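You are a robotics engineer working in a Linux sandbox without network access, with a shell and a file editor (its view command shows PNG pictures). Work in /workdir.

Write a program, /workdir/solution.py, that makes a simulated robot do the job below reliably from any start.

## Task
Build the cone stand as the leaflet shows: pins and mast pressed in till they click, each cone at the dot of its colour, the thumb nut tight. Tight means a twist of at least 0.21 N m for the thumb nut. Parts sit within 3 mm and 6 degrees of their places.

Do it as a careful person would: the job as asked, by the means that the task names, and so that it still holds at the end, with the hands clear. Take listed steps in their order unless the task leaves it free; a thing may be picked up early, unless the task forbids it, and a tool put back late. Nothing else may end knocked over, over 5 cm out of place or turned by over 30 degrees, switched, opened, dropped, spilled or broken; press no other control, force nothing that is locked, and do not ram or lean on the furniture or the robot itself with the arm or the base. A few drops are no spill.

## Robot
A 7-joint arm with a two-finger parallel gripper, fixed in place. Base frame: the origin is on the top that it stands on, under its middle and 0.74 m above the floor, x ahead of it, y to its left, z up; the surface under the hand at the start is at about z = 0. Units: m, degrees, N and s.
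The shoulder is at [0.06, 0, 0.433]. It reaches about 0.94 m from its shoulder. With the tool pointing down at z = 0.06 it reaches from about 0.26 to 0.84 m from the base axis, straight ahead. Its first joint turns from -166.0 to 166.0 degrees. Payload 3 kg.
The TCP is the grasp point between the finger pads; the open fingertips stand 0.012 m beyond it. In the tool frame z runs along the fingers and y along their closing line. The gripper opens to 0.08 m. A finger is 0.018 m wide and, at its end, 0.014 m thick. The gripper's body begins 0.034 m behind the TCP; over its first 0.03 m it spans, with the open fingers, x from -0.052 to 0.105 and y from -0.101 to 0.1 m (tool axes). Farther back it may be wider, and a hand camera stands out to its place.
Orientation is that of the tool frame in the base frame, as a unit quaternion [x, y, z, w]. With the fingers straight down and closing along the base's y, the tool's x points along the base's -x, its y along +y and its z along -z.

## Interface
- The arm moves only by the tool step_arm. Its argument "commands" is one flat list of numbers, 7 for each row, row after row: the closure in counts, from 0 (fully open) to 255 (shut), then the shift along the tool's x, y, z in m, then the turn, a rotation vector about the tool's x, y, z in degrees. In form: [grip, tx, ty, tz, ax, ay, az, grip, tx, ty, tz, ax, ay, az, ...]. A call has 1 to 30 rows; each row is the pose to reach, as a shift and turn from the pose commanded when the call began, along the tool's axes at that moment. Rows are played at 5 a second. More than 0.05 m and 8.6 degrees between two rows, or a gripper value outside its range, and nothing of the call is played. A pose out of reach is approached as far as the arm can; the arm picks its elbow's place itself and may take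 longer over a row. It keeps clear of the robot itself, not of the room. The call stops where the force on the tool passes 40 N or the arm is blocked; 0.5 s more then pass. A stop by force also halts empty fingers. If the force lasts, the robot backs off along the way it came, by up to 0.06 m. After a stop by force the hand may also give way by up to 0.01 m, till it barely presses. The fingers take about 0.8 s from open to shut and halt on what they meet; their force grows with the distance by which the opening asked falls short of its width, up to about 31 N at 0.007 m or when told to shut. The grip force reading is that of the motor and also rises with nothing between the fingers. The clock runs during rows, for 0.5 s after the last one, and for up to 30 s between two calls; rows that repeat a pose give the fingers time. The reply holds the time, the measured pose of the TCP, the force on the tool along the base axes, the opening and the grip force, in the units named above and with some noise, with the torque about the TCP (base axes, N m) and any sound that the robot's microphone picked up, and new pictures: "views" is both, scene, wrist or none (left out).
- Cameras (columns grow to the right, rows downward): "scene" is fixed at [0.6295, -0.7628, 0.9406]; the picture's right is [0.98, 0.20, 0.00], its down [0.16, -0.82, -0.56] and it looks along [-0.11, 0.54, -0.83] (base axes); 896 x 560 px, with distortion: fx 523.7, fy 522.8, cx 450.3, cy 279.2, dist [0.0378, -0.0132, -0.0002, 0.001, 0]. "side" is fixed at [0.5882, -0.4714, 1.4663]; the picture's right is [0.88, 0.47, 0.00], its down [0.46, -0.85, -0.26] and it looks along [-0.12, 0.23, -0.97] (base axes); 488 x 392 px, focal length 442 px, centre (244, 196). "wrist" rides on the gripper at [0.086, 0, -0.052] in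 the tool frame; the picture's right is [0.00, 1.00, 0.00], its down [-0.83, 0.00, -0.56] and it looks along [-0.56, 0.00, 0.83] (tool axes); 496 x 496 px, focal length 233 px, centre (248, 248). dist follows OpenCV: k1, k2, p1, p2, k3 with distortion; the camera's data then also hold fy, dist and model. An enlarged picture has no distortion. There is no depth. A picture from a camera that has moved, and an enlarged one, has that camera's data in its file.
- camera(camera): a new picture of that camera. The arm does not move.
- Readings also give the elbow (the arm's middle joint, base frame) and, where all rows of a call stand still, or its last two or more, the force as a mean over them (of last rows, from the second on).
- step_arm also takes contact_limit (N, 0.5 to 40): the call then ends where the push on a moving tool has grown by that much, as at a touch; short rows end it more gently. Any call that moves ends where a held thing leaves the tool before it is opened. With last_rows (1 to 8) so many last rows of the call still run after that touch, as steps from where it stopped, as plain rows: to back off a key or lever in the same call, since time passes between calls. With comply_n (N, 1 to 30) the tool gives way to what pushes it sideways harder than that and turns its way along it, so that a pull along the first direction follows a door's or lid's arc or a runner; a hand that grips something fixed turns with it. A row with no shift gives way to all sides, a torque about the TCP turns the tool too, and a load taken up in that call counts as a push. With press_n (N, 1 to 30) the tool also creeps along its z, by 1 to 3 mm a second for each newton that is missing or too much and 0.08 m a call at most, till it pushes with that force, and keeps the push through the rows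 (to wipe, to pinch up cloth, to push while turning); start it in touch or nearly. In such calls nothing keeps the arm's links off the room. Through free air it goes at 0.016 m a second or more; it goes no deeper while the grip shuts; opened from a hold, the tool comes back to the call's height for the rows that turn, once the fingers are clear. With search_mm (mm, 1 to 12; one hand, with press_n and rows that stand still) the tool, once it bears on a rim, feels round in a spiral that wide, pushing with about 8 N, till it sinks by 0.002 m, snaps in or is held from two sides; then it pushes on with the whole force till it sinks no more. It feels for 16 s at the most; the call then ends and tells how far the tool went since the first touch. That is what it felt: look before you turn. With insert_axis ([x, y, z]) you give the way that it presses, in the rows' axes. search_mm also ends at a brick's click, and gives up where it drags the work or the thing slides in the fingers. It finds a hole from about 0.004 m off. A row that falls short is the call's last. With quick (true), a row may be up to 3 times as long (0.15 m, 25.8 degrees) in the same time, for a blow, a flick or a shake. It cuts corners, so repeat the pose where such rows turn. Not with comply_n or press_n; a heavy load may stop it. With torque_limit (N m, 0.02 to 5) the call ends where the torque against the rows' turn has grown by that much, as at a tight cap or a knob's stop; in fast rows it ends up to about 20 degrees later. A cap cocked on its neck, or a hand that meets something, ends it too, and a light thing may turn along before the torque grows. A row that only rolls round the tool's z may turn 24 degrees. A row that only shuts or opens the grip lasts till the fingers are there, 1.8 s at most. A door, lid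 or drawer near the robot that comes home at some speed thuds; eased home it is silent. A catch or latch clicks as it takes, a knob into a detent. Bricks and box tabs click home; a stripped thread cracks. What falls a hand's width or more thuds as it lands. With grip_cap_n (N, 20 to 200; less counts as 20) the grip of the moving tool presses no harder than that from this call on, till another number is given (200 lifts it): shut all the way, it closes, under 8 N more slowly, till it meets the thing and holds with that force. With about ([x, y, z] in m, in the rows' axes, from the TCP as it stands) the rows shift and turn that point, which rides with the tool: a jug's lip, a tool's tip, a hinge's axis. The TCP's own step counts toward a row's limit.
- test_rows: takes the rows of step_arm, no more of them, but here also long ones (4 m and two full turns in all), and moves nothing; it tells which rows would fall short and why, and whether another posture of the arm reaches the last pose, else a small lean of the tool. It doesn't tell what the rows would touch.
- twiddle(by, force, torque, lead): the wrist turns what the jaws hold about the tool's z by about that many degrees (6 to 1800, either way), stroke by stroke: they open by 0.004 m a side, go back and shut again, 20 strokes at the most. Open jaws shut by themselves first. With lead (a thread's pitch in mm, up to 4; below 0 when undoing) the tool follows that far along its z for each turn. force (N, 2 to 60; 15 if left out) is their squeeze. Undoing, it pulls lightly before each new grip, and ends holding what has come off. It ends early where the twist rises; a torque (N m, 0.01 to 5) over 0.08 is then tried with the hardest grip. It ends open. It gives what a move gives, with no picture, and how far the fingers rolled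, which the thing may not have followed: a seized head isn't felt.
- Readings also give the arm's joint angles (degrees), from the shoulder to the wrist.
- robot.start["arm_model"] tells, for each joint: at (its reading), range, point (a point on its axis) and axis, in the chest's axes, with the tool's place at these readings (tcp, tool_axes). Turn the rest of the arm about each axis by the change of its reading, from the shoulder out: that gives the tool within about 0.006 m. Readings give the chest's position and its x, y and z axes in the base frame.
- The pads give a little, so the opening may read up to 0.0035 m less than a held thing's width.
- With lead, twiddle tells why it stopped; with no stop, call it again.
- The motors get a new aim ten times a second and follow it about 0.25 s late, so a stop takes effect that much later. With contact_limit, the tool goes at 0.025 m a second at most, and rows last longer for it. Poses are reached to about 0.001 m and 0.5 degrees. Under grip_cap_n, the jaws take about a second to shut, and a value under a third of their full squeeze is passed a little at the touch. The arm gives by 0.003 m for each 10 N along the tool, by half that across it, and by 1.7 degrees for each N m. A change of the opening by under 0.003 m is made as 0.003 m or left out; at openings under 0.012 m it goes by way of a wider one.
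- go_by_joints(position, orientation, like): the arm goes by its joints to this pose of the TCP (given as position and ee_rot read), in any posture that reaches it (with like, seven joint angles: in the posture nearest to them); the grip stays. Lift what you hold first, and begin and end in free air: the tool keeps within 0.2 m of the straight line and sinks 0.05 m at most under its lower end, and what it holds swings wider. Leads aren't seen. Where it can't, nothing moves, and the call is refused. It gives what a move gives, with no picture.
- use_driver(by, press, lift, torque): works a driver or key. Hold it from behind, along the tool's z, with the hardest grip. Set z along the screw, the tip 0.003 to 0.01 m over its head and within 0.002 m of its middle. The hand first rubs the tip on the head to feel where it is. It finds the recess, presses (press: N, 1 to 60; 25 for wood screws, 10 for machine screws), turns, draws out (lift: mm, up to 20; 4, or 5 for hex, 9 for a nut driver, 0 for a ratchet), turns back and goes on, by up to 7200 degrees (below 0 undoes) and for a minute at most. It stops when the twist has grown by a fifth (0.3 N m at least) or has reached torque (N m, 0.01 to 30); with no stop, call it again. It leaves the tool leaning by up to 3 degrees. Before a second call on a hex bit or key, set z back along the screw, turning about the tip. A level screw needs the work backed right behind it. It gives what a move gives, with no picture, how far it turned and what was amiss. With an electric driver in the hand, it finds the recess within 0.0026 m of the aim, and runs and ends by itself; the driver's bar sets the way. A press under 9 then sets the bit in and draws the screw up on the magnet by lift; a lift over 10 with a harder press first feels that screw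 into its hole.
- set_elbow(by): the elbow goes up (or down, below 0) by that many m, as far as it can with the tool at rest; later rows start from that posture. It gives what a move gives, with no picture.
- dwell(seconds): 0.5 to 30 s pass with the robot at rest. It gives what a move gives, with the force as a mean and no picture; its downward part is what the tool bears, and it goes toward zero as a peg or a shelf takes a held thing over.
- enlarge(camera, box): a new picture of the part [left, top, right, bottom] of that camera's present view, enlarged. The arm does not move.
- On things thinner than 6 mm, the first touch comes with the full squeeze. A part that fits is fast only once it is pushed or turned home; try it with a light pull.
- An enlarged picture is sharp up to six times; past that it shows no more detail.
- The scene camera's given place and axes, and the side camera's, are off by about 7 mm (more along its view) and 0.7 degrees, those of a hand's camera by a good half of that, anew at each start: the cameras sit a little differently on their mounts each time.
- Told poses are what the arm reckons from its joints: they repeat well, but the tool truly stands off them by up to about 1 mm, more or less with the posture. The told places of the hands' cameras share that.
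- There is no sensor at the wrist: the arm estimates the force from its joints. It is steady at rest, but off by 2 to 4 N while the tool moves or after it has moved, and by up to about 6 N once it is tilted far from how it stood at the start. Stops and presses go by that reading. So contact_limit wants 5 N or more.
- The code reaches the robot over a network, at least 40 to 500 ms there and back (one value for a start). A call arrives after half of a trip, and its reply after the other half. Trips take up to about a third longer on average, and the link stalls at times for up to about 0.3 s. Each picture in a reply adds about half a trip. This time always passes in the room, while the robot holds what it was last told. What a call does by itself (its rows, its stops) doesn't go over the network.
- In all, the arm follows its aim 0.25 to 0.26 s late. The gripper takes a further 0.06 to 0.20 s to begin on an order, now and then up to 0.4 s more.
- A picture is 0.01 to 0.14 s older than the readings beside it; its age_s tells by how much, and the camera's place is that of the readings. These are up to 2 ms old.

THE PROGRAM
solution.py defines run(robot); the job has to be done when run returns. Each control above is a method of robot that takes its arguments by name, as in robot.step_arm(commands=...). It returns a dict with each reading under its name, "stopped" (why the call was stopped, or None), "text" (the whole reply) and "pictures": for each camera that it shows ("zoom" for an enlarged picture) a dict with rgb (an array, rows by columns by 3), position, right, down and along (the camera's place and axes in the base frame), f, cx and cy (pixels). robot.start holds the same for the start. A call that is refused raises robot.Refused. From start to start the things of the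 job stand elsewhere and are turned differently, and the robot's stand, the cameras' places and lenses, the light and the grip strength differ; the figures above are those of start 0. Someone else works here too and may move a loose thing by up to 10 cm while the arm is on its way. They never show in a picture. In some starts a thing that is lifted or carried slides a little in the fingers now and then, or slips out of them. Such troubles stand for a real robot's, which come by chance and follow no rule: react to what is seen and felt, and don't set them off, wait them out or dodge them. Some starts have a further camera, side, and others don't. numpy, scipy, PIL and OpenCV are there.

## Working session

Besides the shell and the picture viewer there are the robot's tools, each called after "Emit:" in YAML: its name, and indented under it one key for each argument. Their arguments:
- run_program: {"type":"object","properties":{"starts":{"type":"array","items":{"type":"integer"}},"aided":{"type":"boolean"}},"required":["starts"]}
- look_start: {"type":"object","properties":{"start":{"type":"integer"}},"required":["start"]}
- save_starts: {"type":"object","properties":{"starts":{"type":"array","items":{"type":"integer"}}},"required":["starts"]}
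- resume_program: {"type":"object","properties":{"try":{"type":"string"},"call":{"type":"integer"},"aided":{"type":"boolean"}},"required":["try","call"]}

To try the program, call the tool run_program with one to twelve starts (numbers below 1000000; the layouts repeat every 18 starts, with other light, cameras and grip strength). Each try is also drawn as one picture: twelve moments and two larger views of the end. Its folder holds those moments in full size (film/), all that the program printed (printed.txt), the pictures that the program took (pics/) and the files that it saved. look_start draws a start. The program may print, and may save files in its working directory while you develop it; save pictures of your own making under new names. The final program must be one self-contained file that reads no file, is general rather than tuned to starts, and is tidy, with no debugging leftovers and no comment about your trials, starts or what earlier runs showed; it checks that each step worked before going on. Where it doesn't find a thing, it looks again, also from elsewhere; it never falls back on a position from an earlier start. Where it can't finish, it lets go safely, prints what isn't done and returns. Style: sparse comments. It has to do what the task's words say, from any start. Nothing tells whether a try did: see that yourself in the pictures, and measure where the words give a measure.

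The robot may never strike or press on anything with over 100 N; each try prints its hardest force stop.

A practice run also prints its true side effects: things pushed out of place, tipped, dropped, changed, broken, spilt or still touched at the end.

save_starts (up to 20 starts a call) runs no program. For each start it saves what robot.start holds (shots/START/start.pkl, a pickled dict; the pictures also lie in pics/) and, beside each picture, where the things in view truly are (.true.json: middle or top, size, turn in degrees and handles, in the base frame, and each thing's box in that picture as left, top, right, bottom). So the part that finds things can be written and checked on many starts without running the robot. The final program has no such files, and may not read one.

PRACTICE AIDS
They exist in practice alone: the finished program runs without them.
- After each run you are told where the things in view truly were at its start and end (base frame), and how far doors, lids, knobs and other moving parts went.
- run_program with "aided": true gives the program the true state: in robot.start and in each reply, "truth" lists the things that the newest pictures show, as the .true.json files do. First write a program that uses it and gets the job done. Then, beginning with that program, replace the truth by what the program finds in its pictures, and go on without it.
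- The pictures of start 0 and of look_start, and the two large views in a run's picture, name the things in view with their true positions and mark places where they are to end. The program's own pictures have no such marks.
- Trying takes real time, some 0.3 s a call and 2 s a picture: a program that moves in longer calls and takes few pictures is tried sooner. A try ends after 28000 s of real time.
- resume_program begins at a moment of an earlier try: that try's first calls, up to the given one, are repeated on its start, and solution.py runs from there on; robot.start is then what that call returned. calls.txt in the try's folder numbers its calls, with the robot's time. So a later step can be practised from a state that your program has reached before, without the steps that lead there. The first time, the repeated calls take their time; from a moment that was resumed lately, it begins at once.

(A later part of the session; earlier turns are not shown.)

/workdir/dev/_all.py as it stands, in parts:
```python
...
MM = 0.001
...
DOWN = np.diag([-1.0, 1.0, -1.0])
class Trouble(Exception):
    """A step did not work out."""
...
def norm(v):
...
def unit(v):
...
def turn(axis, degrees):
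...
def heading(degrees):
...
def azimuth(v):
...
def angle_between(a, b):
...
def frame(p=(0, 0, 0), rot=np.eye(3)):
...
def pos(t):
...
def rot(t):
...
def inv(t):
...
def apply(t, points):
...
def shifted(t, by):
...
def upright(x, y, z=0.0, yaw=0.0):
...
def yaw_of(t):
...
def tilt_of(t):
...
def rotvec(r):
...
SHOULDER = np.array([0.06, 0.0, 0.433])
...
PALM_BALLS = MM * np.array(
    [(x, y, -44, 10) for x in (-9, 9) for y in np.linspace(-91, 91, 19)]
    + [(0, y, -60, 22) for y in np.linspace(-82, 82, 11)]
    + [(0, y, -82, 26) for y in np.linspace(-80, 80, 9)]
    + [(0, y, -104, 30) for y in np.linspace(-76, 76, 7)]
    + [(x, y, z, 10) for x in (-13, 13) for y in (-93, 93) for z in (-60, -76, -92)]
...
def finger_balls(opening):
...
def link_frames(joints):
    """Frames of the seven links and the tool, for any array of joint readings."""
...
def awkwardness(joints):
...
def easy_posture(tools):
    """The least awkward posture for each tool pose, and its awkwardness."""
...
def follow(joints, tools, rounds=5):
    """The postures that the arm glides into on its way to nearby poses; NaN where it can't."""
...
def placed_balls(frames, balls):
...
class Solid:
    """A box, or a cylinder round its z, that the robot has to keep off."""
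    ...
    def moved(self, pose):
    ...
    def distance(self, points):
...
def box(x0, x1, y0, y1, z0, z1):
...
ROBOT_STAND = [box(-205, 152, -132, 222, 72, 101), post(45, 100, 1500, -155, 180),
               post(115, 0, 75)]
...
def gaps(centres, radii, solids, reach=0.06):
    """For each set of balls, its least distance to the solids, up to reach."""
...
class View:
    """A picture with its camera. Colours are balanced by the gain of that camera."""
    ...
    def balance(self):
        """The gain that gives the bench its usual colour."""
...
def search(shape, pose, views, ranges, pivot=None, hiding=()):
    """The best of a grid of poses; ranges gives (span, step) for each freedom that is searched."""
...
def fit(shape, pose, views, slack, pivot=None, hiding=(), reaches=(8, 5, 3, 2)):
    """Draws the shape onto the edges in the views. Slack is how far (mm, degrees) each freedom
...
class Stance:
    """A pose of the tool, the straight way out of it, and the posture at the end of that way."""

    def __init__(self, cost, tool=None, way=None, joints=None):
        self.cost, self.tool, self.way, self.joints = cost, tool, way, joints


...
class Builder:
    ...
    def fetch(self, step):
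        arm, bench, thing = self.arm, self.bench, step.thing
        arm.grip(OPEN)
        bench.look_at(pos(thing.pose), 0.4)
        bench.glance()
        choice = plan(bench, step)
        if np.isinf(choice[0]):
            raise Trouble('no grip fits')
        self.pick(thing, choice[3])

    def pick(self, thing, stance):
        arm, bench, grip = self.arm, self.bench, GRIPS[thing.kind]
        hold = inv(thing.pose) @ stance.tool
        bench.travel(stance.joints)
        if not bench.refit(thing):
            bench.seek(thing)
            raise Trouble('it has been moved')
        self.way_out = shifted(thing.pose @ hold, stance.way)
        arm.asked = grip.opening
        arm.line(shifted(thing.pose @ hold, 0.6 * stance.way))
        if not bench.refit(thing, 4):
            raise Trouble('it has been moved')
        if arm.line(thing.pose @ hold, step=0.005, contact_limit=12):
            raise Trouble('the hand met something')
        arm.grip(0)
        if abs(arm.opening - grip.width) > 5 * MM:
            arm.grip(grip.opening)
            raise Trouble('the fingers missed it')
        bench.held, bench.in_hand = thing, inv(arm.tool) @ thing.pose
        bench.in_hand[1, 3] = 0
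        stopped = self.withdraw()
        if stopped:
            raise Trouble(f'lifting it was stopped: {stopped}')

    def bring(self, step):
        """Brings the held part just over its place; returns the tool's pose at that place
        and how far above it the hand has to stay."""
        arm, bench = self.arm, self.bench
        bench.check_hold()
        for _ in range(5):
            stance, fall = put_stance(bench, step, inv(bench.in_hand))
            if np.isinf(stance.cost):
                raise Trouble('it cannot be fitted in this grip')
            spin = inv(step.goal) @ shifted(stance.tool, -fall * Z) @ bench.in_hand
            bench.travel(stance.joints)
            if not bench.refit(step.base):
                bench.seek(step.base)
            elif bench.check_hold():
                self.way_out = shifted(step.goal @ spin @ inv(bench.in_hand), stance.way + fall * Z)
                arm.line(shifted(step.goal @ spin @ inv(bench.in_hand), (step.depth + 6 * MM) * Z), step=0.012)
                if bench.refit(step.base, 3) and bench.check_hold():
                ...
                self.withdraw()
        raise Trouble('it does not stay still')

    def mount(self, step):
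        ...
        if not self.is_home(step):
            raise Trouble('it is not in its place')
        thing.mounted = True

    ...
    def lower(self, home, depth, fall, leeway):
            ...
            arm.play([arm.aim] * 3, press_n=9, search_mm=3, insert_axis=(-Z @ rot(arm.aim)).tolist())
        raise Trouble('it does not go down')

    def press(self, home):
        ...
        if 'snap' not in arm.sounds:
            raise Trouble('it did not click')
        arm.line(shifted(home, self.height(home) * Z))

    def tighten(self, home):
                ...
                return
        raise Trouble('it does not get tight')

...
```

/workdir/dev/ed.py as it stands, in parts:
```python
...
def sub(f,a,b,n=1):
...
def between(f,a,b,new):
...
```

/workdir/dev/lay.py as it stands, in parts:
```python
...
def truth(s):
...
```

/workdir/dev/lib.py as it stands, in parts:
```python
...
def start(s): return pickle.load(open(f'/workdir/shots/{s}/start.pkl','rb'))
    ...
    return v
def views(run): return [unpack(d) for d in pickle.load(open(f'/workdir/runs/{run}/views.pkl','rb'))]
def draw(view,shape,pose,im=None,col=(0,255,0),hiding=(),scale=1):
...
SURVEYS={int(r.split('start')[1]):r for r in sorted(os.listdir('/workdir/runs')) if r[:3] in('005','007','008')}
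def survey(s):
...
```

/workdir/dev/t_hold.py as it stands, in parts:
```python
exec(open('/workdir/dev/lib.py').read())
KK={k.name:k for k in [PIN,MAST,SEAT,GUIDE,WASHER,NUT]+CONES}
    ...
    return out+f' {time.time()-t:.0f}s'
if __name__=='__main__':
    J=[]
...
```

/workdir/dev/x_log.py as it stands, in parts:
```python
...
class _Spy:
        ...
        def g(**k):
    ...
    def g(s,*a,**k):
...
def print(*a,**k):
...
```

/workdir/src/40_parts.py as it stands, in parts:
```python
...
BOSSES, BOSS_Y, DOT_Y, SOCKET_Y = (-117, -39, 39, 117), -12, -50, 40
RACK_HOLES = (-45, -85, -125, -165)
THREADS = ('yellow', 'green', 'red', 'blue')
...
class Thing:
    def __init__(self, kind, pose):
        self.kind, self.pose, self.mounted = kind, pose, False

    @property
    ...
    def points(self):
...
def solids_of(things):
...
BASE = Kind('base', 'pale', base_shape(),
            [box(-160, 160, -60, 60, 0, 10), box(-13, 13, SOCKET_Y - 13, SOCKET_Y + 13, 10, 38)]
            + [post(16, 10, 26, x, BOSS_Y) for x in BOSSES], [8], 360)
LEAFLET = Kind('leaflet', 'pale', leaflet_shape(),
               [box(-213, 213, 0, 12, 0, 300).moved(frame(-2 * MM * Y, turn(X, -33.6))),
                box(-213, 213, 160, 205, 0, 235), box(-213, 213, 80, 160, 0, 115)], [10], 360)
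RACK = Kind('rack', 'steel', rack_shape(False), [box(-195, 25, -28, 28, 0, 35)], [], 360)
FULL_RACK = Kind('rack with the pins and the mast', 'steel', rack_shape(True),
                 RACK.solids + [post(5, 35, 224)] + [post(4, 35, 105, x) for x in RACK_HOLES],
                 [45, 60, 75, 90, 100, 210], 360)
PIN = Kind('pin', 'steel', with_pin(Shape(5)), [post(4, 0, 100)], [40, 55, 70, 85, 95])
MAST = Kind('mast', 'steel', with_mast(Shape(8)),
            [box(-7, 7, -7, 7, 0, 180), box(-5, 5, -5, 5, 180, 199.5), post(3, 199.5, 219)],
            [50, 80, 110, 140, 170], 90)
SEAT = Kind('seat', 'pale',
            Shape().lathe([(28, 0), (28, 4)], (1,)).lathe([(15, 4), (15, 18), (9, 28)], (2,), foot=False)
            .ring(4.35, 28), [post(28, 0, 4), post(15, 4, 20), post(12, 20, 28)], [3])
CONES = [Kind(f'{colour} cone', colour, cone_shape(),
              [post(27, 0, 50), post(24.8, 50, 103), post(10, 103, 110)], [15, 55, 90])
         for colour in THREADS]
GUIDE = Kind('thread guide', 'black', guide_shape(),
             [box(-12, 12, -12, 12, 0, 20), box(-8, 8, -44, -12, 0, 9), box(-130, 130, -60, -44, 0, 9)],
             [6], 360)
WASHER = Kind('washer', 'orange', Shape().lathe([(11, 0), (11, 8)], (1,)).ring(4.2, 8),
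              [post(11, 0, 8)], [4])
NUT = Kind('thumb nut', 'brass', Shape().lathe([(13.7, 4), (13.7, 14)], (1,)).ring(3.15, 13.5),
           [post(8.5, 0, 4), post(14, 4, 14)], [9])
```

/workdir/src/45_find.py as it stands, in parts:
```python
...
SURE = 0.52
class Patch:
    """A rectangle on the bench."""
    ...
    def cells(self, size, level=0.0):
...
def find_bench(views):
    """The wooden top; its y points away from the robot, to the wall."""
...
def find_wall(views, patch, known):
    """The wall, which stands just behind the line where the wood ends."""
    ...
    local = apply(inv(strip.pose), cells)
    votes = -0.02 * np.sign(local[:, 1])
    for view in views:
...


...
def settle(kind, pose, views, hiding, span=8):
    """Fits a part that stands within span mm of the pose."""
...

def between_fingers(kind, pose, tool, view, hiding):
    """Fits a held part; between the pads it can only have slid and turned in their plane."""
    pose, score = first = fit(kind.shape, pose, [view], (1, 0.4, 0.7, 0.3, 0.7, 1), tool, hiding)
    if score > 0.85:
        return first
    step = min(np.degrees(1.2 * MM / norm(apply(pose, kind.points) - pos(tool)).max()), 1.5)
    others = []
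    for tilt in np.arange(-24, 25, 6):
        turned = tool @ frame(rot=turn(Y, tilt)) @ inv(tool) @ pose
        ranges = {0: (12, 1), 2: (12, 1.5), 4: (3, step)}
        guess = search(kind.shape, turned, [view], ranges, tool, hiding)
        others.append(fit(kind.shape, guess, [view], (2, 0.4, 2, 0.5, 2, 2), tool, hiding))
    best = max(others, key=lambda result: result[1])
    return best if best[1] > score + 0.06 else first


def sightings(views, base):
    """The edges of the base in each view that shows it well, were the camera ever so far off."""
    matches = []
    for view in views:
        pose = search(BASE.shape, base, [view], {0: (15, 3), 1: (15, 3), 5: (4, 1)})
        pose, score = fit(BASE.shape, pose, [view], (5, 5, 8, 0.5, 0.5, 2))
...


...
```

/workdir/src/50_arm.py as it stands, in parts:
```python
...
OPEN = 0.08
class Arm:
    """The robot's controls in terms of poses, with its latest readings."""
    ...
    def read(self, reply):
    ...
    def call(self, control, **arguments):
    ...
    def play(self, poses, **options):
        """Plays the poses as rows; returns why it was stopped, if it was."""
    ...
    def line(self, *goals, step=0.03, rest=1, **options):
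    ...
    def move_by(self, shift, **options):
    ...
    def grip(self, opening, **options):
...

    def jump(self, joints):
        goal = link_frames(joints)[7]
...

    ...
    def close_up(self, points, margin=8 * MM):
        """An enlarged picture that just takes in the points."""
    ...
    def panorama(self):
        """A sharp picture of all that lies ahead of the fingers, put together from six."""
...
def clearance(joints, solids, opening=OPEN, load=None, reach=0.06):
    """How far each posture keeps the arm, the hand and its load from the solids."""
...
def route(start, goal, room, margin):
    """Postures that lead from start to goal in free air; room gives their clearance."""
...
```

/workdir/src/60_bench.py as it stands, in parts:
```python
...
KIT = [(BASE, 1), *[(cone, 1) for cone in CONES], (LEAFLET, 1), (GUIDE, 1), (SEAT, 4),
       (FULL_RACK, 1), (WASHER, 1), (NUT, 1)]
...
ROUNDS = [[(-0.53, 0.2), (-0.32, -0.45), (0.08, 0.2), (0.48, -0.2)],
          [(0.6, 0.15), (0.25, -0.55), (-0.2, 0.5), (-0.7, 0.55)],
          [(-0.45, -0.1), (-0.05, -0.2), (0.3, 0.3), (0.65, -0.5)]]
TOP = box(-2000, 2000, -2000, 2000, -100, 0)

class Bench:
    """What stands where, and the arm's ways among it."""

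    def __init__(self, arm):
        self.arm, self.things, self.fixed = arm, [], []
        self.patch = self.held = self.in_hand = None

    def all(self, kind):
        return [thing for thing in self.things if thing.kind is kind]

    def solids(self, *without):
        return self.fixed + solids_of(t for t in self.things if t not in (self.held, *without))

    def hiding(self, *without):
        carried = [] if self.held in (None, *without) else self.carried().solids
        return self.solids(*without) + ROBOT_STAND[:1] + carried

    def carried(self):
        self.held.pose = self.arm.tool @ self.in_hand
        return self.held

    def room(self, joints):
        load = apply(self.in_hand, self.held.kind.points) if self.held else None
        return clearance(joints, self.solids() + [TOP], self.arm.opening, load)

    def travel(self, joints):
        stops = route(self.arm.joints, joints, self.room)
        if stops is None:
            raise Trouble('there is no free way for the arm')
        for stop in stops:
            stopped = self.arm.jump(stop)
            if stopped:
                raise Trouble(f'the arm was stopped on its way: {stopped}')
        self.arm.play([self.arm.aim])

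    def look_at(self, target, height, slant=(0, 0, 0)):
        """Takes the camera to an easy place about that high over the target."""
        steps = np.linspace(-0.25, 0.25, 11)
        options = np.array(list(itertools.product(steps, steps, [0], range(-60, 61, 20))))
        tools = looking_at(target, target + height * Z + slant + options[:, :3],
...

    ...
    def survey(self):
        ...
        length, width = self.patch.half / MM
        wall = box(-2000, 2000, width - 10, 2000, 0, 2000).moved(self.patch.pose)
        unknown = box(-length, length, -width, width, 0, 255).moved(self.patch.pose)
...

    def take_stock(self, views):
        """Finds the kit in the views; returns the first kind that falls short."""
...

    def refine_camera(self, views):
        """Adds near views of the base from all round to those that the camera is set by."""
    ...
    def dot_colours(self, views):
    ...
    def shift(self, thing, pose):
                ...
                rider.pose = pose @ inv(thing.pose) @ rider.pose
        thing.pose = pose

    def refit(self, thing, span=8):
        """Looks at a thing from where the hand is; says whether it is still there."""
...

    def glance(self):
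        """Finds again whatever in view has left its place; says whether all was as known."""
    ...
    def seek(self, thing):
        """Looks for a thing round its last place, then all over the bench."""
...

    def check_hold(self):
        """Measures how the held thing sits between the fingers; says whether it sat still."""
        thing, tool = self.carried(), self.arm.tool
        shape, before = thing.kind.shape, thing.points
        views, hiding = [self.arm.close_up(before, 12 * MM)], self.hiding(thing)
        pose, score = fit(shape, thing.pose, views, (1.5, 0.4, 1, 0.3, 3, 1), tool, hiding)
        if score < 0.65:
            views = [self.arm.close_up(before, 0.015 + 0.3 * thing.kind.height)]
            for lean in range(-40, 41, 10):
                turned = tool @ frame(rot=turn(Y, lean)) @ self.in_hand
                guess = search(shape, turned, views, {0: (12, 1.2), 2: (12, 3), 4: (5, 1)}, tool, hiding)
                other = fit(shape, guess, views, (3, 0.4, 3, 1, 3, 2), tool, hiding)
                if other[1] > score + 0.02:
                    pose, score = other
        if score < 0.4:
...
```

View /workdir/v/a.png

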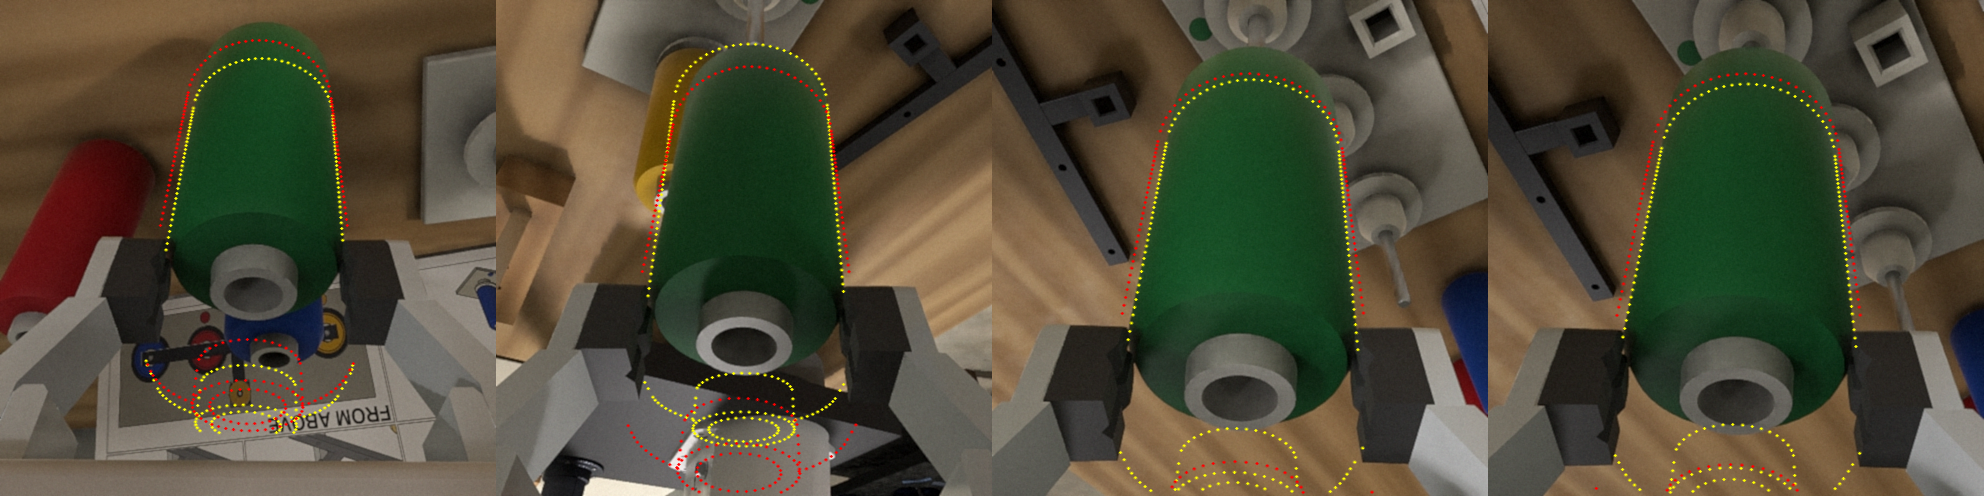

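```bash
cd /workdir && python - <<'EOF'
import sys;sys.path.insert(0,'dev')
from ed import *
between('src/45_find.py','def between_fingers','def sightings','''def between_fingers(kind, pose, tool, view, hiding):
    """Fits a held part; between the pads it can only have slid and turned in their plane."""
    per_mm = min(np.degrees(MM / norm(apply(pose, kind.points) - pos(tool)).max()), 1.2)
    first = fit(kind.shape, pose, [view], (0.2, 0.3, 0.3, 0.2, 0.15 * per_mm, 1), tool, hiding)
    if first[1] > 0.85:
        return first
    sunk = frame(-12 * MM * rot(tool)[2] * (1, 0, 1)) @ inv(tool) @ pose
    others = []
    for tilt in np.arange(-24, 25, 6):
        guess = search(kind.shape, tool @ frame(rot=turn(Y, tilt)) @ sunk, [view],
                       {0: (14, 1), 2: (20, 1.5), 4: (3, 1.2 * per_mm)}, tool, hiding)
        others.append(fit(kind.shape, guess, [view], (2, 0.4, 2, 0.5, 2, 2), tool, hiding))

    def merit(result):
        return result[1] - 0.005 * min(angle_between(rot(result[0])[:, 2], rot(pose)[:, 2]), 10)

    best = max(others, key=merit)
    return best if merit(best) > first[1] + 0.08 else first


''')
between('src/60_bench.py','class Bench:','    def look_at','''class Bench:
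    """What stands where, and the arm's ways among it."""

    def __init__(self, arm):
        self.arm, self.things, self.fixed = arm, [], []
        self.patch = self.held = self.in_hand = None

    def all(self, kind):
        return [thing for thing in self.things if thing.kind is kind]

    def solids(self, *without):
        return self.fixed + solids_of(thing for thing in self.things
                                      if not thing.lost and thing not in (self.held, *without))

    def hiding(self, *without):
        carried = [] if self.held in (None, *without) else self.carried().solids
        return self.solids(*without) + ROBOT_STAND[:1] + carried

    def carried(self):
        self.held.pose = self.arm.tool @ self.in_hand
        return self.held

    def room(self, joints):
        load = apply(self.in_hand, self.held.kind.points) if self.held else None
        return clearance(joints, self.solids() + [TOP], self.arm.opening, load)

    def way(self, start, goal):
        ways = (route(start, goal, self.room, margin * MM) for margin in (30, 14, 6))
        return next(filter(None, ways), None)

    def travel(self, joints):
        stops = self.way(self.arm.joints, joints)
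        if stops is None:
            raise Trouble('there is no free way for the arm')
        for stop in stops:
            self.arm.jump(stop)
        self.arm.play([self.arm.aim])

''')
between('src/60_bench.py','        wall = box(','    def take_stock','''        self.fixed = [box(-2000, 2000, width - 10, 2000, 0, 2000).moved(self.patch.pose),
                      box(-length, length, -width, width, 0, 255).moved(self.patch.pose)]
        views = []
        for shares in ROUNDS:
            for share in shares:
                self.look_at(self.spot(share), 0.5)
                views.append(arm.panorama())
            missing = self.take_stock(views)
            if not missing:
                self.fixed = [find_wall(views, self.patch, solids_of(self.things))]
                return views
        raise Trouble(f'the {missing.name} was not found')

''')
between('src/60_bench.py','    def refit','    def glance','''    def refit(self, thing, span=8, detail=None):
        """Looks at a thing from where the hand is; says whether it is still there."""
        views = [self.arm.close_up(thing.points, (span + 4) * MM)]
        if detail is not None:
            views.append(self.arm.close_up([detail], 0.05))
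        pose, score = settle(thing.kind, thing.pose, views, self.hiding(thing), span)
        if score > SURE:
            self.shift(thing, pose)
        return score > SURE

''')
sub('src/60_bench.py','        thing.pose = pose\n','        thing.pose, thing.lost = pose, False\n')
between('src/60_bench.py','    def check_hold',None,'''    def check_hold(self):
        """Measures how the held thing sits between the fingers; says whether it sat still."""
        thing, tool = self.carried(), self.arm.tool
        before = thing.points
        for margin in (15 * MM, 40 * MM):
            view = self.arm.close_up(before, margin)
            pose, score = between_fingers(thing.kind, thing.pose, tool, view, self.hiding(thing))
            if score > SURE:
                self.in_hand = inv(tool) @ pose
                return norm(self.carried().points - before).max() < 2.5 * MM
        raise Trouble('it does not show between the fingers')


''')
sub('src/40_parts.py','''        self.kind, self.pose, self.mounted = kind, pose, False
''','''        self.kind, self.pose = kind, pose
        self.mounted = self.lost = False
''')
between('src/50_arm.py','    def jump','    def view','''    def jump(self, joints, halvings=3):
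        """Goes to a posture, in shorter legs if the robot finds no way."""
        goal = link_frames(joints)[7]
        try:
            stopped = self.call('go_by_joints', position=pos(goal).tolist(), like=joints.tolist(),
                                orientation=Rotation.from_matrix(rot(goal)).as_quat().tolist())
        except Trouble:
            if halvings:
                self.jump((self.joints + joints) / 2, halvings - 1)
                return self.jump(joints, halvings - 1)
            stopped = self.line(goal)
        self.aim = self.tool if stopped else goal
        if stopped:
            raise Trouble(f'the arm was stopped on its way: {stopped}')

''')
EOF
cat > src/70_plan.py <<'EOF'
# ---------------------------------------------------------------- choosing grips

# A part's width where it is taken, the height that the fingertips stay above, and a cost.
GRIPS = {PIN: [(8, 66, 0), (8, 76, 0.7)], MAST: [(10, 181, 0), (14, 145, 3)],
         SEAT: [(30, 5, 0), (56, -10, 3)], GUIDE: [(24, 2, 0)], WASHER: [(22, 1.2, 0)],
         NUT: [(27.5, 4, 0)], **{cone: [(46, 72, 0), (46, 80, 1), (48, 50, 3)] for cone in CONES}}
LEAN_COSTS = {SEAT: 0.3, MAST: 2, WASHER: 2, NUT: 2}
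PLAY = 16 * MM


class Step:
    """A part, its place on a thing, what it goes onto there and how deep it engages that."""

    def __init__(self, thing, base, place, onto, depth):
        self.thing, self.base, self.onto, self.depth = thing, base, onto, depth * MM
        self.place = frame(MM * np.array(place))

    @property
    def goal(self):
        return self.base.pose @ self.place


class Hold:
    """The tool's pose in a part's frame, and the part's width between the fingers."""

    def __init__(self, cost, pose, width):
        self.cost, self.pose, self.width = cost, pose, width


class Stance:
    """A pose of the tool, the straight way out of it, and the posture at the end of that way."""

    def __init__(self, cost, tool, way, joints):
        self.cost, self.tool, self.way, self.joints = cost, tool, way, joints


def by_cost(options):
    return sorted(options, key=lambda option: option.cost)


def stands(thing):
    return tilt_of(thing.pose) < 12


def holds(thing):
    kind, found = thing.kind, []
    if stands(thing):
        leans, sides = (0, 8, 16, 24, 32, 42, 52), (90, 270) if kind is GUIDE else (0,)
    else:
        leans, sides = (45, 55, 65, 78, 90, 102), azimuth(rot(thing.pose)[2]) + np.array([0, 180])
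    leans = np.union1d(leans, np.negative(leans))
    for (width, floor, cost), lean, side in itertools.product(GRIPS[kind], leans, sides):
        pose = frame(MM * (floor + abs(heading(lean)) @ (12, 9, 0)) * Z,
                     turn(Z, side) @ DOWN @ turn(Y, lean))
        tips = apply(thing.pose @ pose, MM * np.array([(-9, 0, 12), (9, 0, 12)]))
        near = thing.points[norm((thing.points - tips.mean(0))[:, :2]) < 0.04]
        lift = max(near[:, 2].min() + MM - tips[:, 2].min(), 0)
        if not (stands(thing) and lift > MM):
            found.append(Hold(cost + LEAN_COSTS.get(kind, 1) * min(lean ** 2, 45 * abs(lean)) / 400,
                              shifted(pose, lift * rot(thing.pose)[2]), width * MM))
    return by_cost(found)


def crowding(gap):
    return np.where(gap > 2.5 * MM, 25 * MM / np.maximum(gap, MM), np.inf)


def stances(tools, ways, opening, load, others, supports):
    """The usable ones of the poses, the easiest first. The fingers and the load may come
    near the supports."""
    ways = np.broadcast_to(ways, pos(tools).shape)
    joints, cost = easy_posture(tools)
    gap, palm_gap = np.ones((2, len(tools)))
    for share in (0, 0.1, 0.25, 0.45, 0.7, 1):
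        live = np.isfinite(cost + crowding(gap) + crowding(palm_gap))
        if not live.any():
            return []
        q = joints[live] = follow(joints[live], shifted(tools[live], share * ways[live]))
        gap[live] = np.minimum(gap[live], clearance(q, others, opening, load))
        palm_gap[live] = np.minimum(palm_gap[live], clearance(q, supports, None))
    cost = np.maximum(cost, awkwardness(joints)) + crowding(gap) + 0.3 * crowding(palm_gap)
    return by_cost(Stance(*row) for row in zip(cost, tools, ways, joints) if np.isfinite(row[0]))


def spins(period):
    return frame(rot=turn(Z, np.arange(0, 360, period or 7.5)))


def pick_stances(bench, thing, hold):
    kind = thing.kind
    tools = thing.pose @ spins(kind.period if stands(thing) else 360) @ hold.pose
    around = bench.solids(thing)
    beds = [solid for solid in around if solid.distance(thing.points).min() < 4 * MM]
    ways = 0.075 * Z
    if not beds:
        back = unit(-rot(tools)[:, :, 2] * (1, 1, 0))
        ways, tools = np.vstack([ways + 0 * back, 0.06 * Z + 0.05 * back]), np.vstack([tools] * 2)
    found = stances(tools, ways, hold.width + PLAY, apply(inv(hold.pose), kind.points),
                    [solid for solid in around if solid not in beds], [TOP] + thing.solids + beds)
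    fingers = finger_balls(hold.width + PLAY)
    return [stance for stance in found if gaps(*placed_balls(stance.tool[None], fingers), beds) > 0]


def short_of(step, hold):
    """How far above its place a part is let go: a seat slides the last bit down its pin,
    because the palm would meet the pin's end."""
    heights = np.arange(0, step.depth - 0.015, 2 * MM)
    if step.thing.kind is not SEAT or not step.onto:
        return 0
    palms = placed_balls(shifted(step.goal @ hold.pose, heights[:, None] * Z), PALM_BALLS)
    return heights[np.argmax(gaps(*palms, solids_of(step.onto)) > 4 * MM)]


def put_stances(bench, step, hold):
    kind, fall = step.thing.kind, short_of(step, hold)
    if kind is NUT and step.onto and tilt_of(hold.pose) < 176:
        return []
    return stances(shifted(step.goal, fall * Z) @ spins(kind.period) @ hold.pose,
                   (step.depth - fall + 0.04) * Z, hold.width + PLAY,
                   apply(inv(hold.pose), kind.points), bench.solids(step.thing, *step.onto),
                   [TOP] + solids_of(step.onto))


def lay_bys(bench, thing):
    """Steps that stand a part somewhere else, from where it can be taken anew."""
    rack, = bench.all(RACK)
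    if thing.kind in (PIN, MAST):
        holes = RACK_HOLES if thing.kind is PIN else [0]
        return [Step(thing, rack, (x, 0, 5), [rack], 30) for x in holes]
    spots = Patch(bench.patch.pose, bench.patch.half - 0.1).cells(0.05).reshape(-1, 3)
    room = np.min([solid.distance(spots) for solid in bench.solids(thing)], 0)
    merit = np.minimum(room, thing.kind.radius + 0.08) - 0.2 * abs(norm(spots) - 0.55)
    return [Step(thing, Thing(thing.kind, upright(*spot, yaw_of(thing.pose))), (0, 0, 0), [], 0)
            for spot in spots[np.argsort(-merit)[:12:4]]]


def plan(bench, step):
    """The best hold and stance in which to pick a part up for that step, if there is one."""
    options = []
    for hold in holds(step.thing):
        if hold.cost > min([np.inf] + [option[0] for option in options]):
            break
        picks = pick_stances(bench, step.thing, hold)
        for put in picks and put_stances(bench, step, hold)[:1]:
            cost = hold.cost + put.cost + 60 * short_of(step, hold)
            options += [(cost + pick.cost, hold, pick) for pick in picks[:5:2]]
    for _, hold, pick in sorted(options, key=lambda option: option[0])[:12]:
        if bench.way(bench.arm.joints, pick.joints):
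            return hold, pick
    return None


EOF
cat > src/80_job.py <<'EOF'
# ---------------------------------------------------------------- the job

FOOT, SHOULDER_Z = 10, 190
TIGHT = 0.33
# How far short of its place a part may stop before it is pressed or screwed home.
LEEWAY = {PIN: 9 * MM, MAST: 9 * MM, NUT: 9.5 * MM}
# Where a part that does not go in is tried next, in mm along and across the pads.
HOPS = [(0, 0), (2, 0), (-2, 0), (0, 1.5), (0, -1.5), (4, 0), (-4, 0)]


def leaflet_steps(bench, dots):
    base, mast, guide, washer, nut = (bench.all(k)[0] for k in (BASE, MAST, GUIDE, WASHER, NUT))
    cones = [bench.all(CONES[THREADS.index(colour)])[0] for colour in dots]
    posts = list(zip(BOSSES, bench.all(PIN)[::-1], bench.all(SEAT), cones))
    return (
        [Step(pin, base, (x, BOSS_Y, FOOT), [base], 16) for x, pin, _, _ in posts]
        + [Step(seat, base, (x, BOSS_Y, 26), [pin, base], 84) for x, pin, seat, _ in posts]
        + [Step(cone, base, (x, BOSS_Y, 30), [pin, seat, base], 80) for x, pin, seat, cone in posts]
        + [Step(mast, base, (0, SOCKET_Y, FOOT), [base], 28),
           Step(guide, base, (0, SOCKET_Y, SHOULDER_Z), [mast], 39),
           Step(washer, base, (0, SOCKET_Y, SHOULDER_Z + 20), [mast, guide], 19),
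           Step(nut, base, (0, SOCKET_Y, SHOULDER_Z + 28), [mast, guide, washer], 11)])


class Builder:
    def __init__(self, robot):
        self.arm = Arm(robot)
        self.bench = Bench(self.arm)
        self.way_out = None

    def carry_out(self, step):
        bench, thing = self.bench, step.thing
        self.arm.sounds = ''
        for _ in range(9):
            try:
                if self.is_engaged(step):
                    home = self.retake(step)
                else:
                    self.fetch(step)
                    home = self.put(step)
                if thing.kind in (PIN, MAST):
                    self.press(home)
                if thing.kind is NUT:
                    self.tighten(home)
                self.let_go()
                self.inspect(step)
                thing.mounted = True
                return
            except Trouble as trouble:
                print(f'{thing.kind.name}: {trouble}')
                self.recover()
        raise Trouble(f'the {thing.kind.name} could not be fitted')

    def recover(self):
        arm, bench = self.arm, self.bench
        arm.call('dwell', seconds=1)
        if bench.held and arm.opening < 3 * MM:
            bench.carried().lost, bench.held = True, None
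            arm.grip(OPEN / 2)
        self.withdraw()

    def withdraw(self):
        goal, self.way_out = self.way_out, None
        return goal is not None and self.arm.line(goal, step=0.012)

    def let_go(self):
        arm, bench = self.arm, self.bench
        if bench.held:
            bench.carried()
            bench.held = None
            arm.grip(arm.opening + PLAY)
        self.withdraw()

    def hold(self):
        return Hold(0, inv(self.bench.in_hand), self.arm.opening)

    def height(self, home):
        return (pos(self.arm.tool) - pos(home))[2]

    def is_engaged(self, step):
        thing, offset = step.thing, pos(step.thing.pose) - pos(step.goal)
        return (thing is not self.bench.held and not thing.lost and stands(thing)
                and norm(offset[:2]) < 4 * MM and offset[2] < step.depth - 2 * MM)

    def fetch(self, step):
        """Gets the part into a hold in which it can be fitted."""
        bench, thing = self.bench, step.thing
        for _ in range(3):
            if not bench.held:
                if thing.lost:
                    bench.seek(thing)
                bench.look_at(thing.points.mean(0) * (1, 1, 0), 0.4)
                bench.glance()
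                plans = (plan(bench, other) for other in [step] + lay_bys(bench, thing))
                choice = next(filter(None, plans), None)
                if not choice:
                    raise Trouble('no grip fits')
                self.take(thing, *choice)
                stopped = self.withdraw()
                if stopped:
                    raise Trouble(f'lifting it was stopped: {stopped}')
            bench.check_hold()
            if put_stances(bench, step, self.hold()):
                return
            self.lay_by()
        raise Trouble('no hold suits its place')

    def lay_by(self):
        for step in lay_bys(self.bench, self.bench.held):
            if put_stances(self.bench, step, self.hold()):
                self.put(step)
                return self.let_go()
        raise Trouble('there is no room to put it down')

    def take(self, thing, hold, stance):
        arm, bench = self.arm, self.bench
        bench.travel(stance.joints)
        arm.asked = hold.width + PLAY
        for span, share in ((8, 0.6), (4, 0)):
            if not bench.refit(thing, span):
                thing.lost = True
                raise Trouble('it is no longer where it was')
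            self.way_out = shifted(thing.pose @ hold.pose, stance.way)
            goal = shifted(thing.pose @ hold.pose, share * stance.way)
            if arm.line(goal) if share else arm.line(goal, step=5 * MM, contact_limit=12):
                raise Trouble('the hand met something')
        arm.grip(0)
        if abs(arm.opening - hold.width) > 5 * MM:
            arm.grip(hold.width + PLAY)
            raise Trouble('the fingers missed it')
        bench.held, bench.in_hand = thing, inv(arm.tool) @ thing.pose
        bench.in_hand[1, 3] -= apply(bench.in_hand, pos(hold.pose))[1]

    def retake(self, step):
        """Takes hold of a part that has stopped short of its place."""
        choice = plan(self.bench, step)
        if not choice:
            raise Trouble('it cannot be reached where it sits')
        self.take(step.thing, *choice)
        home = shifted(self.arm.aim, (pos(step.goal) - pos(step.thing.pose)) * Z)
        return self.lower(step, home)

    def put(self, step):
        """Carries the held part to its place; returns the tool's pose with the part home."""
        arm, bench = self.arm, self.bench
        for _ in range(4):
            usable = put_stances(bench, step, self.hold())[:12:2]
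            stance = next((one for one in usable if bench.way(arm.joints, one.joints)), None)
            if not stance:
                raise Trouble('there is no way to its place')
            spin = frame(rot=rot(inv(step.goal) @ stance.tool @ bench.in_hand))
            bench.travel(stance.joints)
            if step.base.kind is BASE and not bench.refit(step.base, 8, pos(step.goal) * (1, 1, 0) + 0.03 * Z):
                bench.seek(step.base)
            elif bench.check_hold():
                home = step.goal @ spin @ inv(bench.in_hand)
                self.way_out = shifted(home, (step.depth + 0.04) * Z)
                arm.line(shifted(home, (step.depth + 4 * MM) * Z), step=0.01, rest=2)
                miss = (pos(bench.carried().pose) - pos(step.goal)) * (1, 1, 0)
                return self.lower(step, shifted(home, -0.7 * miss * (0.7 * MM < norm(miss) < 4 * MM)))
        raise Trouble('it does not stay still')

    def lower(self, step, home):
        """Lowers the held part till it is in, trying next to the place where it catches."""
        arm, fall = self.arm, short_of(step, self.hold())
        across = unit(rot(home)[:, 1] * (1, 1, 0))
        level = self.height(home)
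        for hop in HOPS:
            goal = shifted(home, MM * (hop[0] * np.cross(across, Z) + hop[1] * across))
            arm.line(shifted(arm.aim, (level - self.height(home)) * Z), shifted(goal, level * Z))
            for _ in range(3):
                before = self.height(home)
                arm.line(shifted(goal, (fall or -2 * MM) * Z), step=3 * MM, contact_limit=10)
                if arm.opening < 3 * MM:
                    raise Trouble('it has left the fingers')
                if self.height(home) < fall + LEEWAY.get(step.thing.kind, 2 * MM):
                    return goal
                if self.height(home) > min(before, step.depth) - MM:
                    break
                goal = shifted(goal, (pos(arm.tool) - pos(goal)) * (1, 1, 0))
            level = self.height(home) + 4 * MM
        raise Trouble('it does not go down')

    def press(self, home):
        arm = self.arm
        for _ in range(20):
            enough = 16 if 'snap' in arm.sounds else 31
            if (arm.force[2] > enough or self.height(home) < -4 * MM
                    or arm.move_by(-1.5 * MM * Z, step=MM)):
                break
        arm.line(shifted(home, self.height(home) * Z))

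    def tighten(self, home):
        arm, opening = self.arm, self.arm.opening + PLAY
        self.bench.carried()
        self.bench.held = None
        for _ in range(7):
            stopped = arm.call('twiddle', by=600, force=15, torque=TIGHT, lead=1.0)
            is_down = self.height(home) < 2 * MM
            arm.aim, arm.asked = arm.tool, opening
            arm.line(shifted(home, max(self.height(home), 0) * Z))
            if is_down and ('torque asked' in (stopped or '') or self.resists_turning()):
                return
        raise Trouble('it does not get tight')

    def resists_turning(self):
        arm, rest, opening = self.arm, self.arm.aim, self.arm.asked
        arm.grip(0)
        rolls = rest @ frame(rot=turn(Z, np.arange(2.5, 21, 2.5)))
        stopped = arm.play(rolls, torque_limit=TIGHT)
        arm.grip(opening)
        arm.line(rest)
        return 'torque' in (stopped or '')

    def locate(self, step, view):
        """Looks for a part at its place or higher up on the way in; says whether it is there."""
        thing, hiding = step.thing, self.bench.hiding(step.thing)
        shape, slack = thing.kind.shape, (0.7, 0.7, 1.5, 0.7, 0.7, 2)
        pose, score = fit(shape, step.goal, [view], slack, hiding=hiding)
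        if score < 0.75:
            higher = [search(shape, shifted(step.goal, up * Z), [view],
                             {0: (3, 1), 1: (3, 1), 2: (8, 1)}, hiding=hiding)
                      for up in np.arange(6 * MM, step.depth + 6 * MM, 15 * MM)]
            fits = [fit(shape, guess, [view], slack, hiding=hiding) for guess in higher]
            pose, score = max([(pose, score + 0.06)] + fits, key=lambda result: result[1])
        if score > SURE:
            thing.pose = pose
        return score > SURE

    def is_home(self, step):
        off = inv(step.goal) @ step.thing.pose
        turned = abs(yaw_of(off)) * (step.thing.kind is GUIDE)
        return norm(pos(off)) < 2.5 * MM and max(tilt_of(off), turned) < 5

    def inspect(self, step):
        """Makes sure that a part sits in its place, looking from elsewhere if need be."""
        arm, bench, thing = self.arm, self.bench, step.thing
        span = np.vstack([thing.points, apply(step.goal, thing.kind.points)])
        seen = self.locate(step, arm.close_up(span))
        for side in (-90, 90):
            if not (seen and self.is_home(step)):
                bench.look_at(span.mean(0), 0.28, 0.15 * heading(yaw_of(step.goal) + side))
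                bench.refit(step.base)
                seen |= self.locate(step, arm.close_up(span))
        thing.lost = not seen
        if not (seen and self.is_home(step)):
            raise Trouble('it is not in its place')
        if thing.kind in (PIN, MAST) and 'snap' not in arm.sounds:
            raise Trouble('it did not click')

    def finish(self):
        """Puts down what the hand still holds and takes the hand clear."""
        arm, bench = self.arm, self.bench
        if bench.held:
            try:
                self.lay_by()
            except Trouble:
                self.way_out = arm.aim
                arm.move_by(-pos(arm.aim) * Z, step=5 * MM, contact_limit=8)
                self.let_go()
        for base in bench.all(BASE):
            bench.look_at(pos(base.pose) + 0.1 * Z, 0.4, 0.2 * heading(yaw_of(base.pose) - 90))


def run(robot):
    builder = Builder(robot)
    bench, steps = builder.bench, []
    try:
        steps = leaflet_steps(bench, bench.dot_colours(bench.refine_camera(bench.survey())))
        for step in steps:
            builder.carry_out(step)
    except Trouble as trouble:
        left = ', '.join(step.thing.kind.name for step in steps if not step.thing.mounted)
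        print(f'Not finished: {trouble}. Still to be fitted: {left or "all parts"}.')
    try:
        builder.finish()
    except Trouble as trouble:
        print(f'The hand stays where it is: {trouble}.')
EOF
cat > dev/t_plan.py <<'EOF'
exec(open('/workdir/dev/lib.py').read())
KINDS={k.name:k for k,_ in KIT}
class FakeArm: opening=.05;joints=np.array([0,-10,0,125,0,65,0.])
def make(pose,half,wall,T):
    b=Bench(FakeArm());b.patch=Patch(pose,half);b.fixed=[Solid(*wall)]
    b.things=[Thing(KINDS[n],p) for n,p in T];rack,=b.all(FULL_RACK);rack.kind=RACK
    b.things+=[Thing(k,rack.pose@frame((x*MM,0,5*MM))) for k,x in [(MAST,0)]+[(PIN,x) for x in RACK_HOLES]]
    b.arm.jump=lambda q:setattr(b.arm,'joints',q);b.arm.play=lambda *a:0;b.arm.aim=0
    return b
def layout(s): return make(*pickle.load(open(f'/workdir/dev/found_{s}.pkl','rb')))
def do(b,st):
    th=st.thing;out=''
    for _ in range(3):
        try: b.look_at(th.points.mean(0)*(1,1,0),.4)
        except Trouble as e: out+='LOOK!'
        ch=next(filter(None,(plan(b,o) for o in [st]+lay_bys(b,th))),None)
        if not ch: return out+f'NONE!{np.round(pos(th.pose),2)}'
        hold,pick=ch;b.arm.joints=pick.joints;b.held=th;b.in_hand=inv(hold.pose);b.arm.opening=hold.width
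        tg=next(o for o in [st]+lay_bys(b,th) if put_stances(b,o,hold))
        put=next((p for p in put_stances(b,tg,hold)[:12:2] if b.way(pick.joints,p.joints)),None);b.held=None;b.arm.opening+=PLAY
        if not put: return out+'NOWAY!'
        b.arm.joints=put.joints;th.pose=tg.goal
        if tg is not st or pick.cost+put.cost>9: out+=f"{'' if tg is st else 'relay'}{180-tilt_of(hold.pose):.0f}:{pick.cost:.0f}+{put.cost:.0f} "
        if tg is st: return out
    return out+'LOOP!'
def job(b):
    out=''
    for st in leaflet_steps(b,THREADS):
        r=do(b,st);st.thing.pose=st.goal
        if r: out+=f'{st.thing.kind.name[:4]}:{r} '
    return out
def one(s):
    t0=time.time();return f'{s:2d} '+job(layout(s))+f'{time.time()-t0:.0f}s'
if __name__=='__main__':
    from multiprocessing import Pool
    with Pool(2) as p:
        for o in p.imap(one,[int(a) for a in sys.argv[1:]] or range(18)): print(o,flush=True)
EOF
cat > dev/t_find.py <<'EOF'
exec(open('/workdir/dev/lib.py').read())
NAMES={'cone stand base':BASE,'cone seat':SEAT,'thread guide':GUIDE,'thick washer':WASHER,'square mast':RACK,**{f'{c} overlock cone':k for c,k in zip(THREADS,CONES)}}
def tposes(s,kind):
    return [upright(*t['centre'][:2],0,t['yaw'])@frame(24*MM*Y*(kind is GUIDE)) for t in truth(s) if NAMES.get(t['name']) is kind]
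class FakeArm: opening=.08
def one(s):
    t0=time.time();P=survey(s);sc=start(s)['pictures']['scene'];v=View(sc,gain=View(sc).balance())
    b=Bench(FakeArm());b.patch=find_bench([v,views(SURVEYS[s])[0]])
    miss=b.take_stock(P);out=f'{s:2d} {miss and miss.name} '
    for kind in set(NAMES.values()):
        err=max([min([norm(pos(t)-pos(p.pose)) for p in b.all(kind)]+[9]) for t in tposes(s,kind)]+[0])
        if err>.0016: out+=f'{kind.name} E{err/MM:.1f} '
    w=find_wall(P,b.patch,solids_of(b.things));e=inv(b.patch.pose)@w.pose
    T=[(FULL_RACK.name if t.kind is RACK else t.kind.name,t.pose) for t in b.things if t.kind not in(PIN,MAST)]
    pickle.dump((b.patch.pose,b.patch.half,(w.pose,w.half),T),open(f'/workdir/dev/found_{s}.pkl','wb'))
    return out+f"wall yaw {yaw_of(e):.1f} from leaflet {w.distance(b.all(LEAFLET)[0].points).min():.3f} from near edge {w.distance(b.spot((0,-1))):.3f} {time.time()-t0:.0f}s"
if __name__=='__main__':
    from multiprocessing import Pool
    cv2.setNumThreads(1)
    with Pool(2,maxtasksperchild=1) as p:
        for o in p.imap(one,[int(a) for a in sys.argv[1:]] or sorted(SURVEYS)): print(o,flush=True)
EOF
sed -i '1i import os\nos.environ["OMP_NUM_THREADS"]=os.environ["OPENBLAS_NUM_THREADS"]="1"' dev/lib.py
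grep -h -i "stopped" runs/01[01]_start14/texts.txt | sort | uniq -c | head; timeout 570 python dev/t_find.py
```

```text
 0 None wall yaw 0.2 from leaflet 0.028 from near edge 0.795 27s
 1 None wall yaw -0.6 from leaflet 0.028 from near edge 0.837 24s
 2 None yellow cone E1.8 green cone E1.6 red cone E2.3 seat E1.7 wall yaw -0.8 from leaflet 0.042 from near edge 0.839 26s
 3 None thread guide E1.8 washer E1.8 seat E1.7 wall yaw 0.2 from leaflet 0.021 from near edge 0.828 26s
 4 None wall yaw 1.0 from leaflet 0.030 from near edge 0.809 25s
 5 None yellow cone E1.7 green cone E1.9 red cone E1.7 blue cone E1.8 wall yaw 0.4 from leaflet 0.050 from near edge 0.811 26s
 6 None yellow cone E2.3 green cone E1.6 red cone E2.8 blue cone E2.3 wall yaw 0.2 from leaflet 0.058 from near edge 0.810 25s
 7 None wall yaw -0.2 from leaflet 0.014 from near edge 0.813 25s
 8 None yellow cone E2.3 thread guide E2.3 green cone E2.2 red cone E2.9 washer E2.0 blue cone E2.5 base E2.2 seat E2.1 wall yaw 0.2 from leaflet 0.026 from near edge 0.838 26s
 9 None wall yaw 1.2 from leaflet 0.020 from near edge 0.789 24s
10 None yellow cone E2.2 red cone E1.7 blue cone E2.0 wall yaw 0.0 from leaflet 0.039 from near edge 0.796 24s
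11 None wall yaw -0.8 from leaflet 0.058 from near edge 0.806 25s
12 None wall yaw 0.4 from leaflet 0.022 from near edge 0.791 25s
13 None wall yaw 0.6 from leaflet 0.035 from near edge 0.803 24s
14 None wall yaw 1.6 from leaflet 0.031 from near edge 0.823 25s
15 None wall yaw 0.8 from leaflet 0.032 from near edge 0.790 25s
16 None rack E1.7 red cone E1.8 seat E1.8 wall yaw 0.2 from leaflet 0.041 from near edge 0.818 25s
17 None wall yaw 0.0 from leaflet 0.023 from near edge 0.826 25sgrep: runs/01[01]_start14/texts.txt: No such file or directory
```

```bash
cd /workdir && sed -i 's/votes = -0.02 \* np.sign/votes = -0.004 * np.sign/' src/45_find.py; grep -rhoi "the torque[^;,]*\|the twist[^;,]*" runs/01[01]_start14/*.txt runs/012_start3[23]/texts.txt | sort | uniq -c; grep -h -A14 "twiddle" runs/012_start33/texts.txt | tail -34 | cut -c1-200| grep -v "chest\|elbow\|ee_rot"; timeout 570 python dev/t_plan.py
```

```text
      5 the torque grew by the amount asked
      2 the twist at the wrist rose to the torque asked for
fingers rolled: 600.0
strokes: 5
--
#618 twiddle {'by': 600, 'force': 15, 'torque': 0.33, 'lead': 1.0}
clock: 1323.8
position: [0.4657, 0.3622, 0.2353]
wrist_force: [0.6, 1.3, 0.7]
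mean force: [0.48, 1.39, 0.59]
wrist_torque: [-0.25, 0.07, 0.0]
opening: 0.0423
grip_force: 0.0
joint angles: [59.2, 17.7, -17.1, 128.1, 8.4, 35.8, 34.1]
fingers rolled: 600.0
strokes: 5
--
#620 twiddle {'by': 600, 'force': 15, 'torque': 0.33, 'lead': 1.0}
clock: 1376.1
position: [0.4655, 0.3621, 0.2341]
wrist_force: [0.5, 2.4, 0.4]
mean force: [0.59, 2.39, 0.58]
wrist_torque: [-0.27, 0.11, -0.11]
opening: 0.0413
grip_force: 0.1
joint angles: [47.8, 17.1, -5.9, 128.3, 2.4, 35.1, -42.5]
fingers rolled: 390.0
strokes: 6
 0 46s
 1 42s
 2 39s
 3 thum:relay24:2+1  44s
 4 43s
 5 wash:NONE![ 0.8  -0.37  0.  ] 44s
 6 40s
 7 45s
 8 46s
 9 46s
10 41s
11 42s
12 pin:NONE![0.23 0.12 0.01] pin:8:9+1  seat:32:10+4  60s
13 44s
14 43s
15 46s
16 43s
17 43s
```

```bash
cd /workdir && cat > /tmp/a.py <<'EOF'
__name__='x';exec(open('/workdir/dev/t_plan.py').read())
np.set_printoptions(precision=3)
b=layout(12);st=leaflet_steps(b,THREADS)[0];th=st.thing;b.look_at(th.points.mean(0)*(1,1,0),.4);print(b.arm.joints.round(),[pos(p.pose) for p in b.all(PIN)+b.all(MAST)])
for h in holds(th)[:14]:
    P=pick_stances(b,th,h)
    print(round(h.cost,1),rotvec(DOWN.T@rot(h.pose))[1].round(),len(P),[(round(p.cost,1),p.joints.round(),b.room(p.joints[None]),bool(b.way(b.arm.joints,p.joints))) for p in P[:1]],len(put_stances(b,st,h)))
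b=layout(5);S=leaflet_steps(b,THREADS)
for st in S[:14]: st.thing.pose=st.goal
st=S[14];th=st.thing;L=b.all(LEAFLET)[0];print(pos(inv(L.pose)@th.pose),yaw_of(L.pose),azimuth(pos(th.pose)-SHOULDER))
for h in holds(th):
    T=th.pose@spins(0)@h.pose;q,c=easy_posture(T);g=clearance(q,b.solids(th),.038);g2=clearance(q,[TOP],None);i=g.argmax()
    print(round(h.cost,1),rotvec(DOWN.T@rot(h.pose))[1].round(),np.isfinite(c).sum(),g[i].round(3),g2[i].round(3),q[i].round(),len(pick_stances(b,th,h)),len(put_stances(b,st,h)))
EOF
python /tmp/a.py
```

```text
[-16. -13.  -0. 145.  12.  81. -60.] [array([0.256, 0.007, 0.005]), array([0.248, 0.046, 0.005]), array([0.241, 0.086, 0.005]), array([0.233, 0.125, 0.005]), array([ 0.265, -0.037,  0.005])]
0.0 0.0 0 [] 48
0.2 -8.0 0 [] 47
0.2 8.0 1 [(np.float64(11.1), array([   7.,    2.,   10.,  172., -116.,    4.,  -43.]), array([0.006]), False)] 48
0.6 -16.0 2 [(np.float64(9.2), array([  74.,    0.,  -29.,  171.,  143.,    8., -160.]), array([0.007]), False)] 44
0.6 16.0 3 [(np.float64(9.2), array([ 74.,   0., -29., 171., 143.,   8.,  20.]), array([0.007]), False)] 46
0.7 0.0 0 [] 48
0.9 -8.0 1 [(np.float64(10.7), array([  86.,   25.,  -64.,  158., -128.,  -28.,  -53.]), array([0.019]), False)] 45
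0.9 8.0 2 [(np.float64(9.4), array([ -20.,    2.,   35.,  169., -133.,   -2.,  -65.]), array([0.022]), False)] 47
1.3 -16.0 3 [(np.float64(9.4), array([  71.,   -3.,  -25.,  172.,  140.,    6., -158.]), array([0.007]), False)] 43
1.3 16.0 5 [(np.float64(7.8), array([  24.,   17.,   -9.,  154., -148.,  -25., -171.]), array([0.008]), False)] 48
1.4 -24.0 0 [] 39
1.4 24.0 0 [] 44
2.1 -24.0 0 [] 41
2.1 24.0 0 [] 44
[ 0.097 -0.082  0.   ] -46.14120856411513 -26.57806105678528
0.0 0.0 0 -1.0 -1.0 [nan nan nan nan nan nan nan] 0 48
0.3 -8.0 0 -1.0 -1.0 [nan nan nan nan nan nan nan] 0 48
0.3 8.0 0 -1.0 -1.0 [nan nan nan nan nan nan nan] 0 48
1.3 -16.0 0 -1.0 -1.0 [nan nan nan nan nan nan nan] 0 48
1.3 16.0 0 -1.0 -1.0 [nan nan nan nan nan nan nan] 0 48
2.9 -24.0 4 -0.015 0.014 [-29.  94.   5.  31.   2.  31. -17.] 0 48
2.9 24.0 4 -0.015 0.041 [ -31.   95.   10.   31.   -5.   31. -195.] 0 48
5.1 -32.0 10 -0.007 -0.001 [-34.  94.  16.  34.  14.  29. -56.] 0 48
5.1 32.0 8 -0.033 0.032 [ -20.   94.  -14.   35.  -15.   29. -124.] 0 48
8.8 -42.0 12 0.002 -0.021 [-37.  95.  21.  35.  28.  29. -81.] 0 38
8.8 42.0 12 0.002 0.02 [-35.  95.  18.  34.  33.  30.  98.] 0 48
11.7 -52.0 12 -0.001 -0.041 [ -37.   94.   19.   36.   54.   30. -101.] 0 38
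11.7 52.0 12 -0.001 0.007 [-37.  94.  19.  36.  54.  30.  79.] 0 48
```

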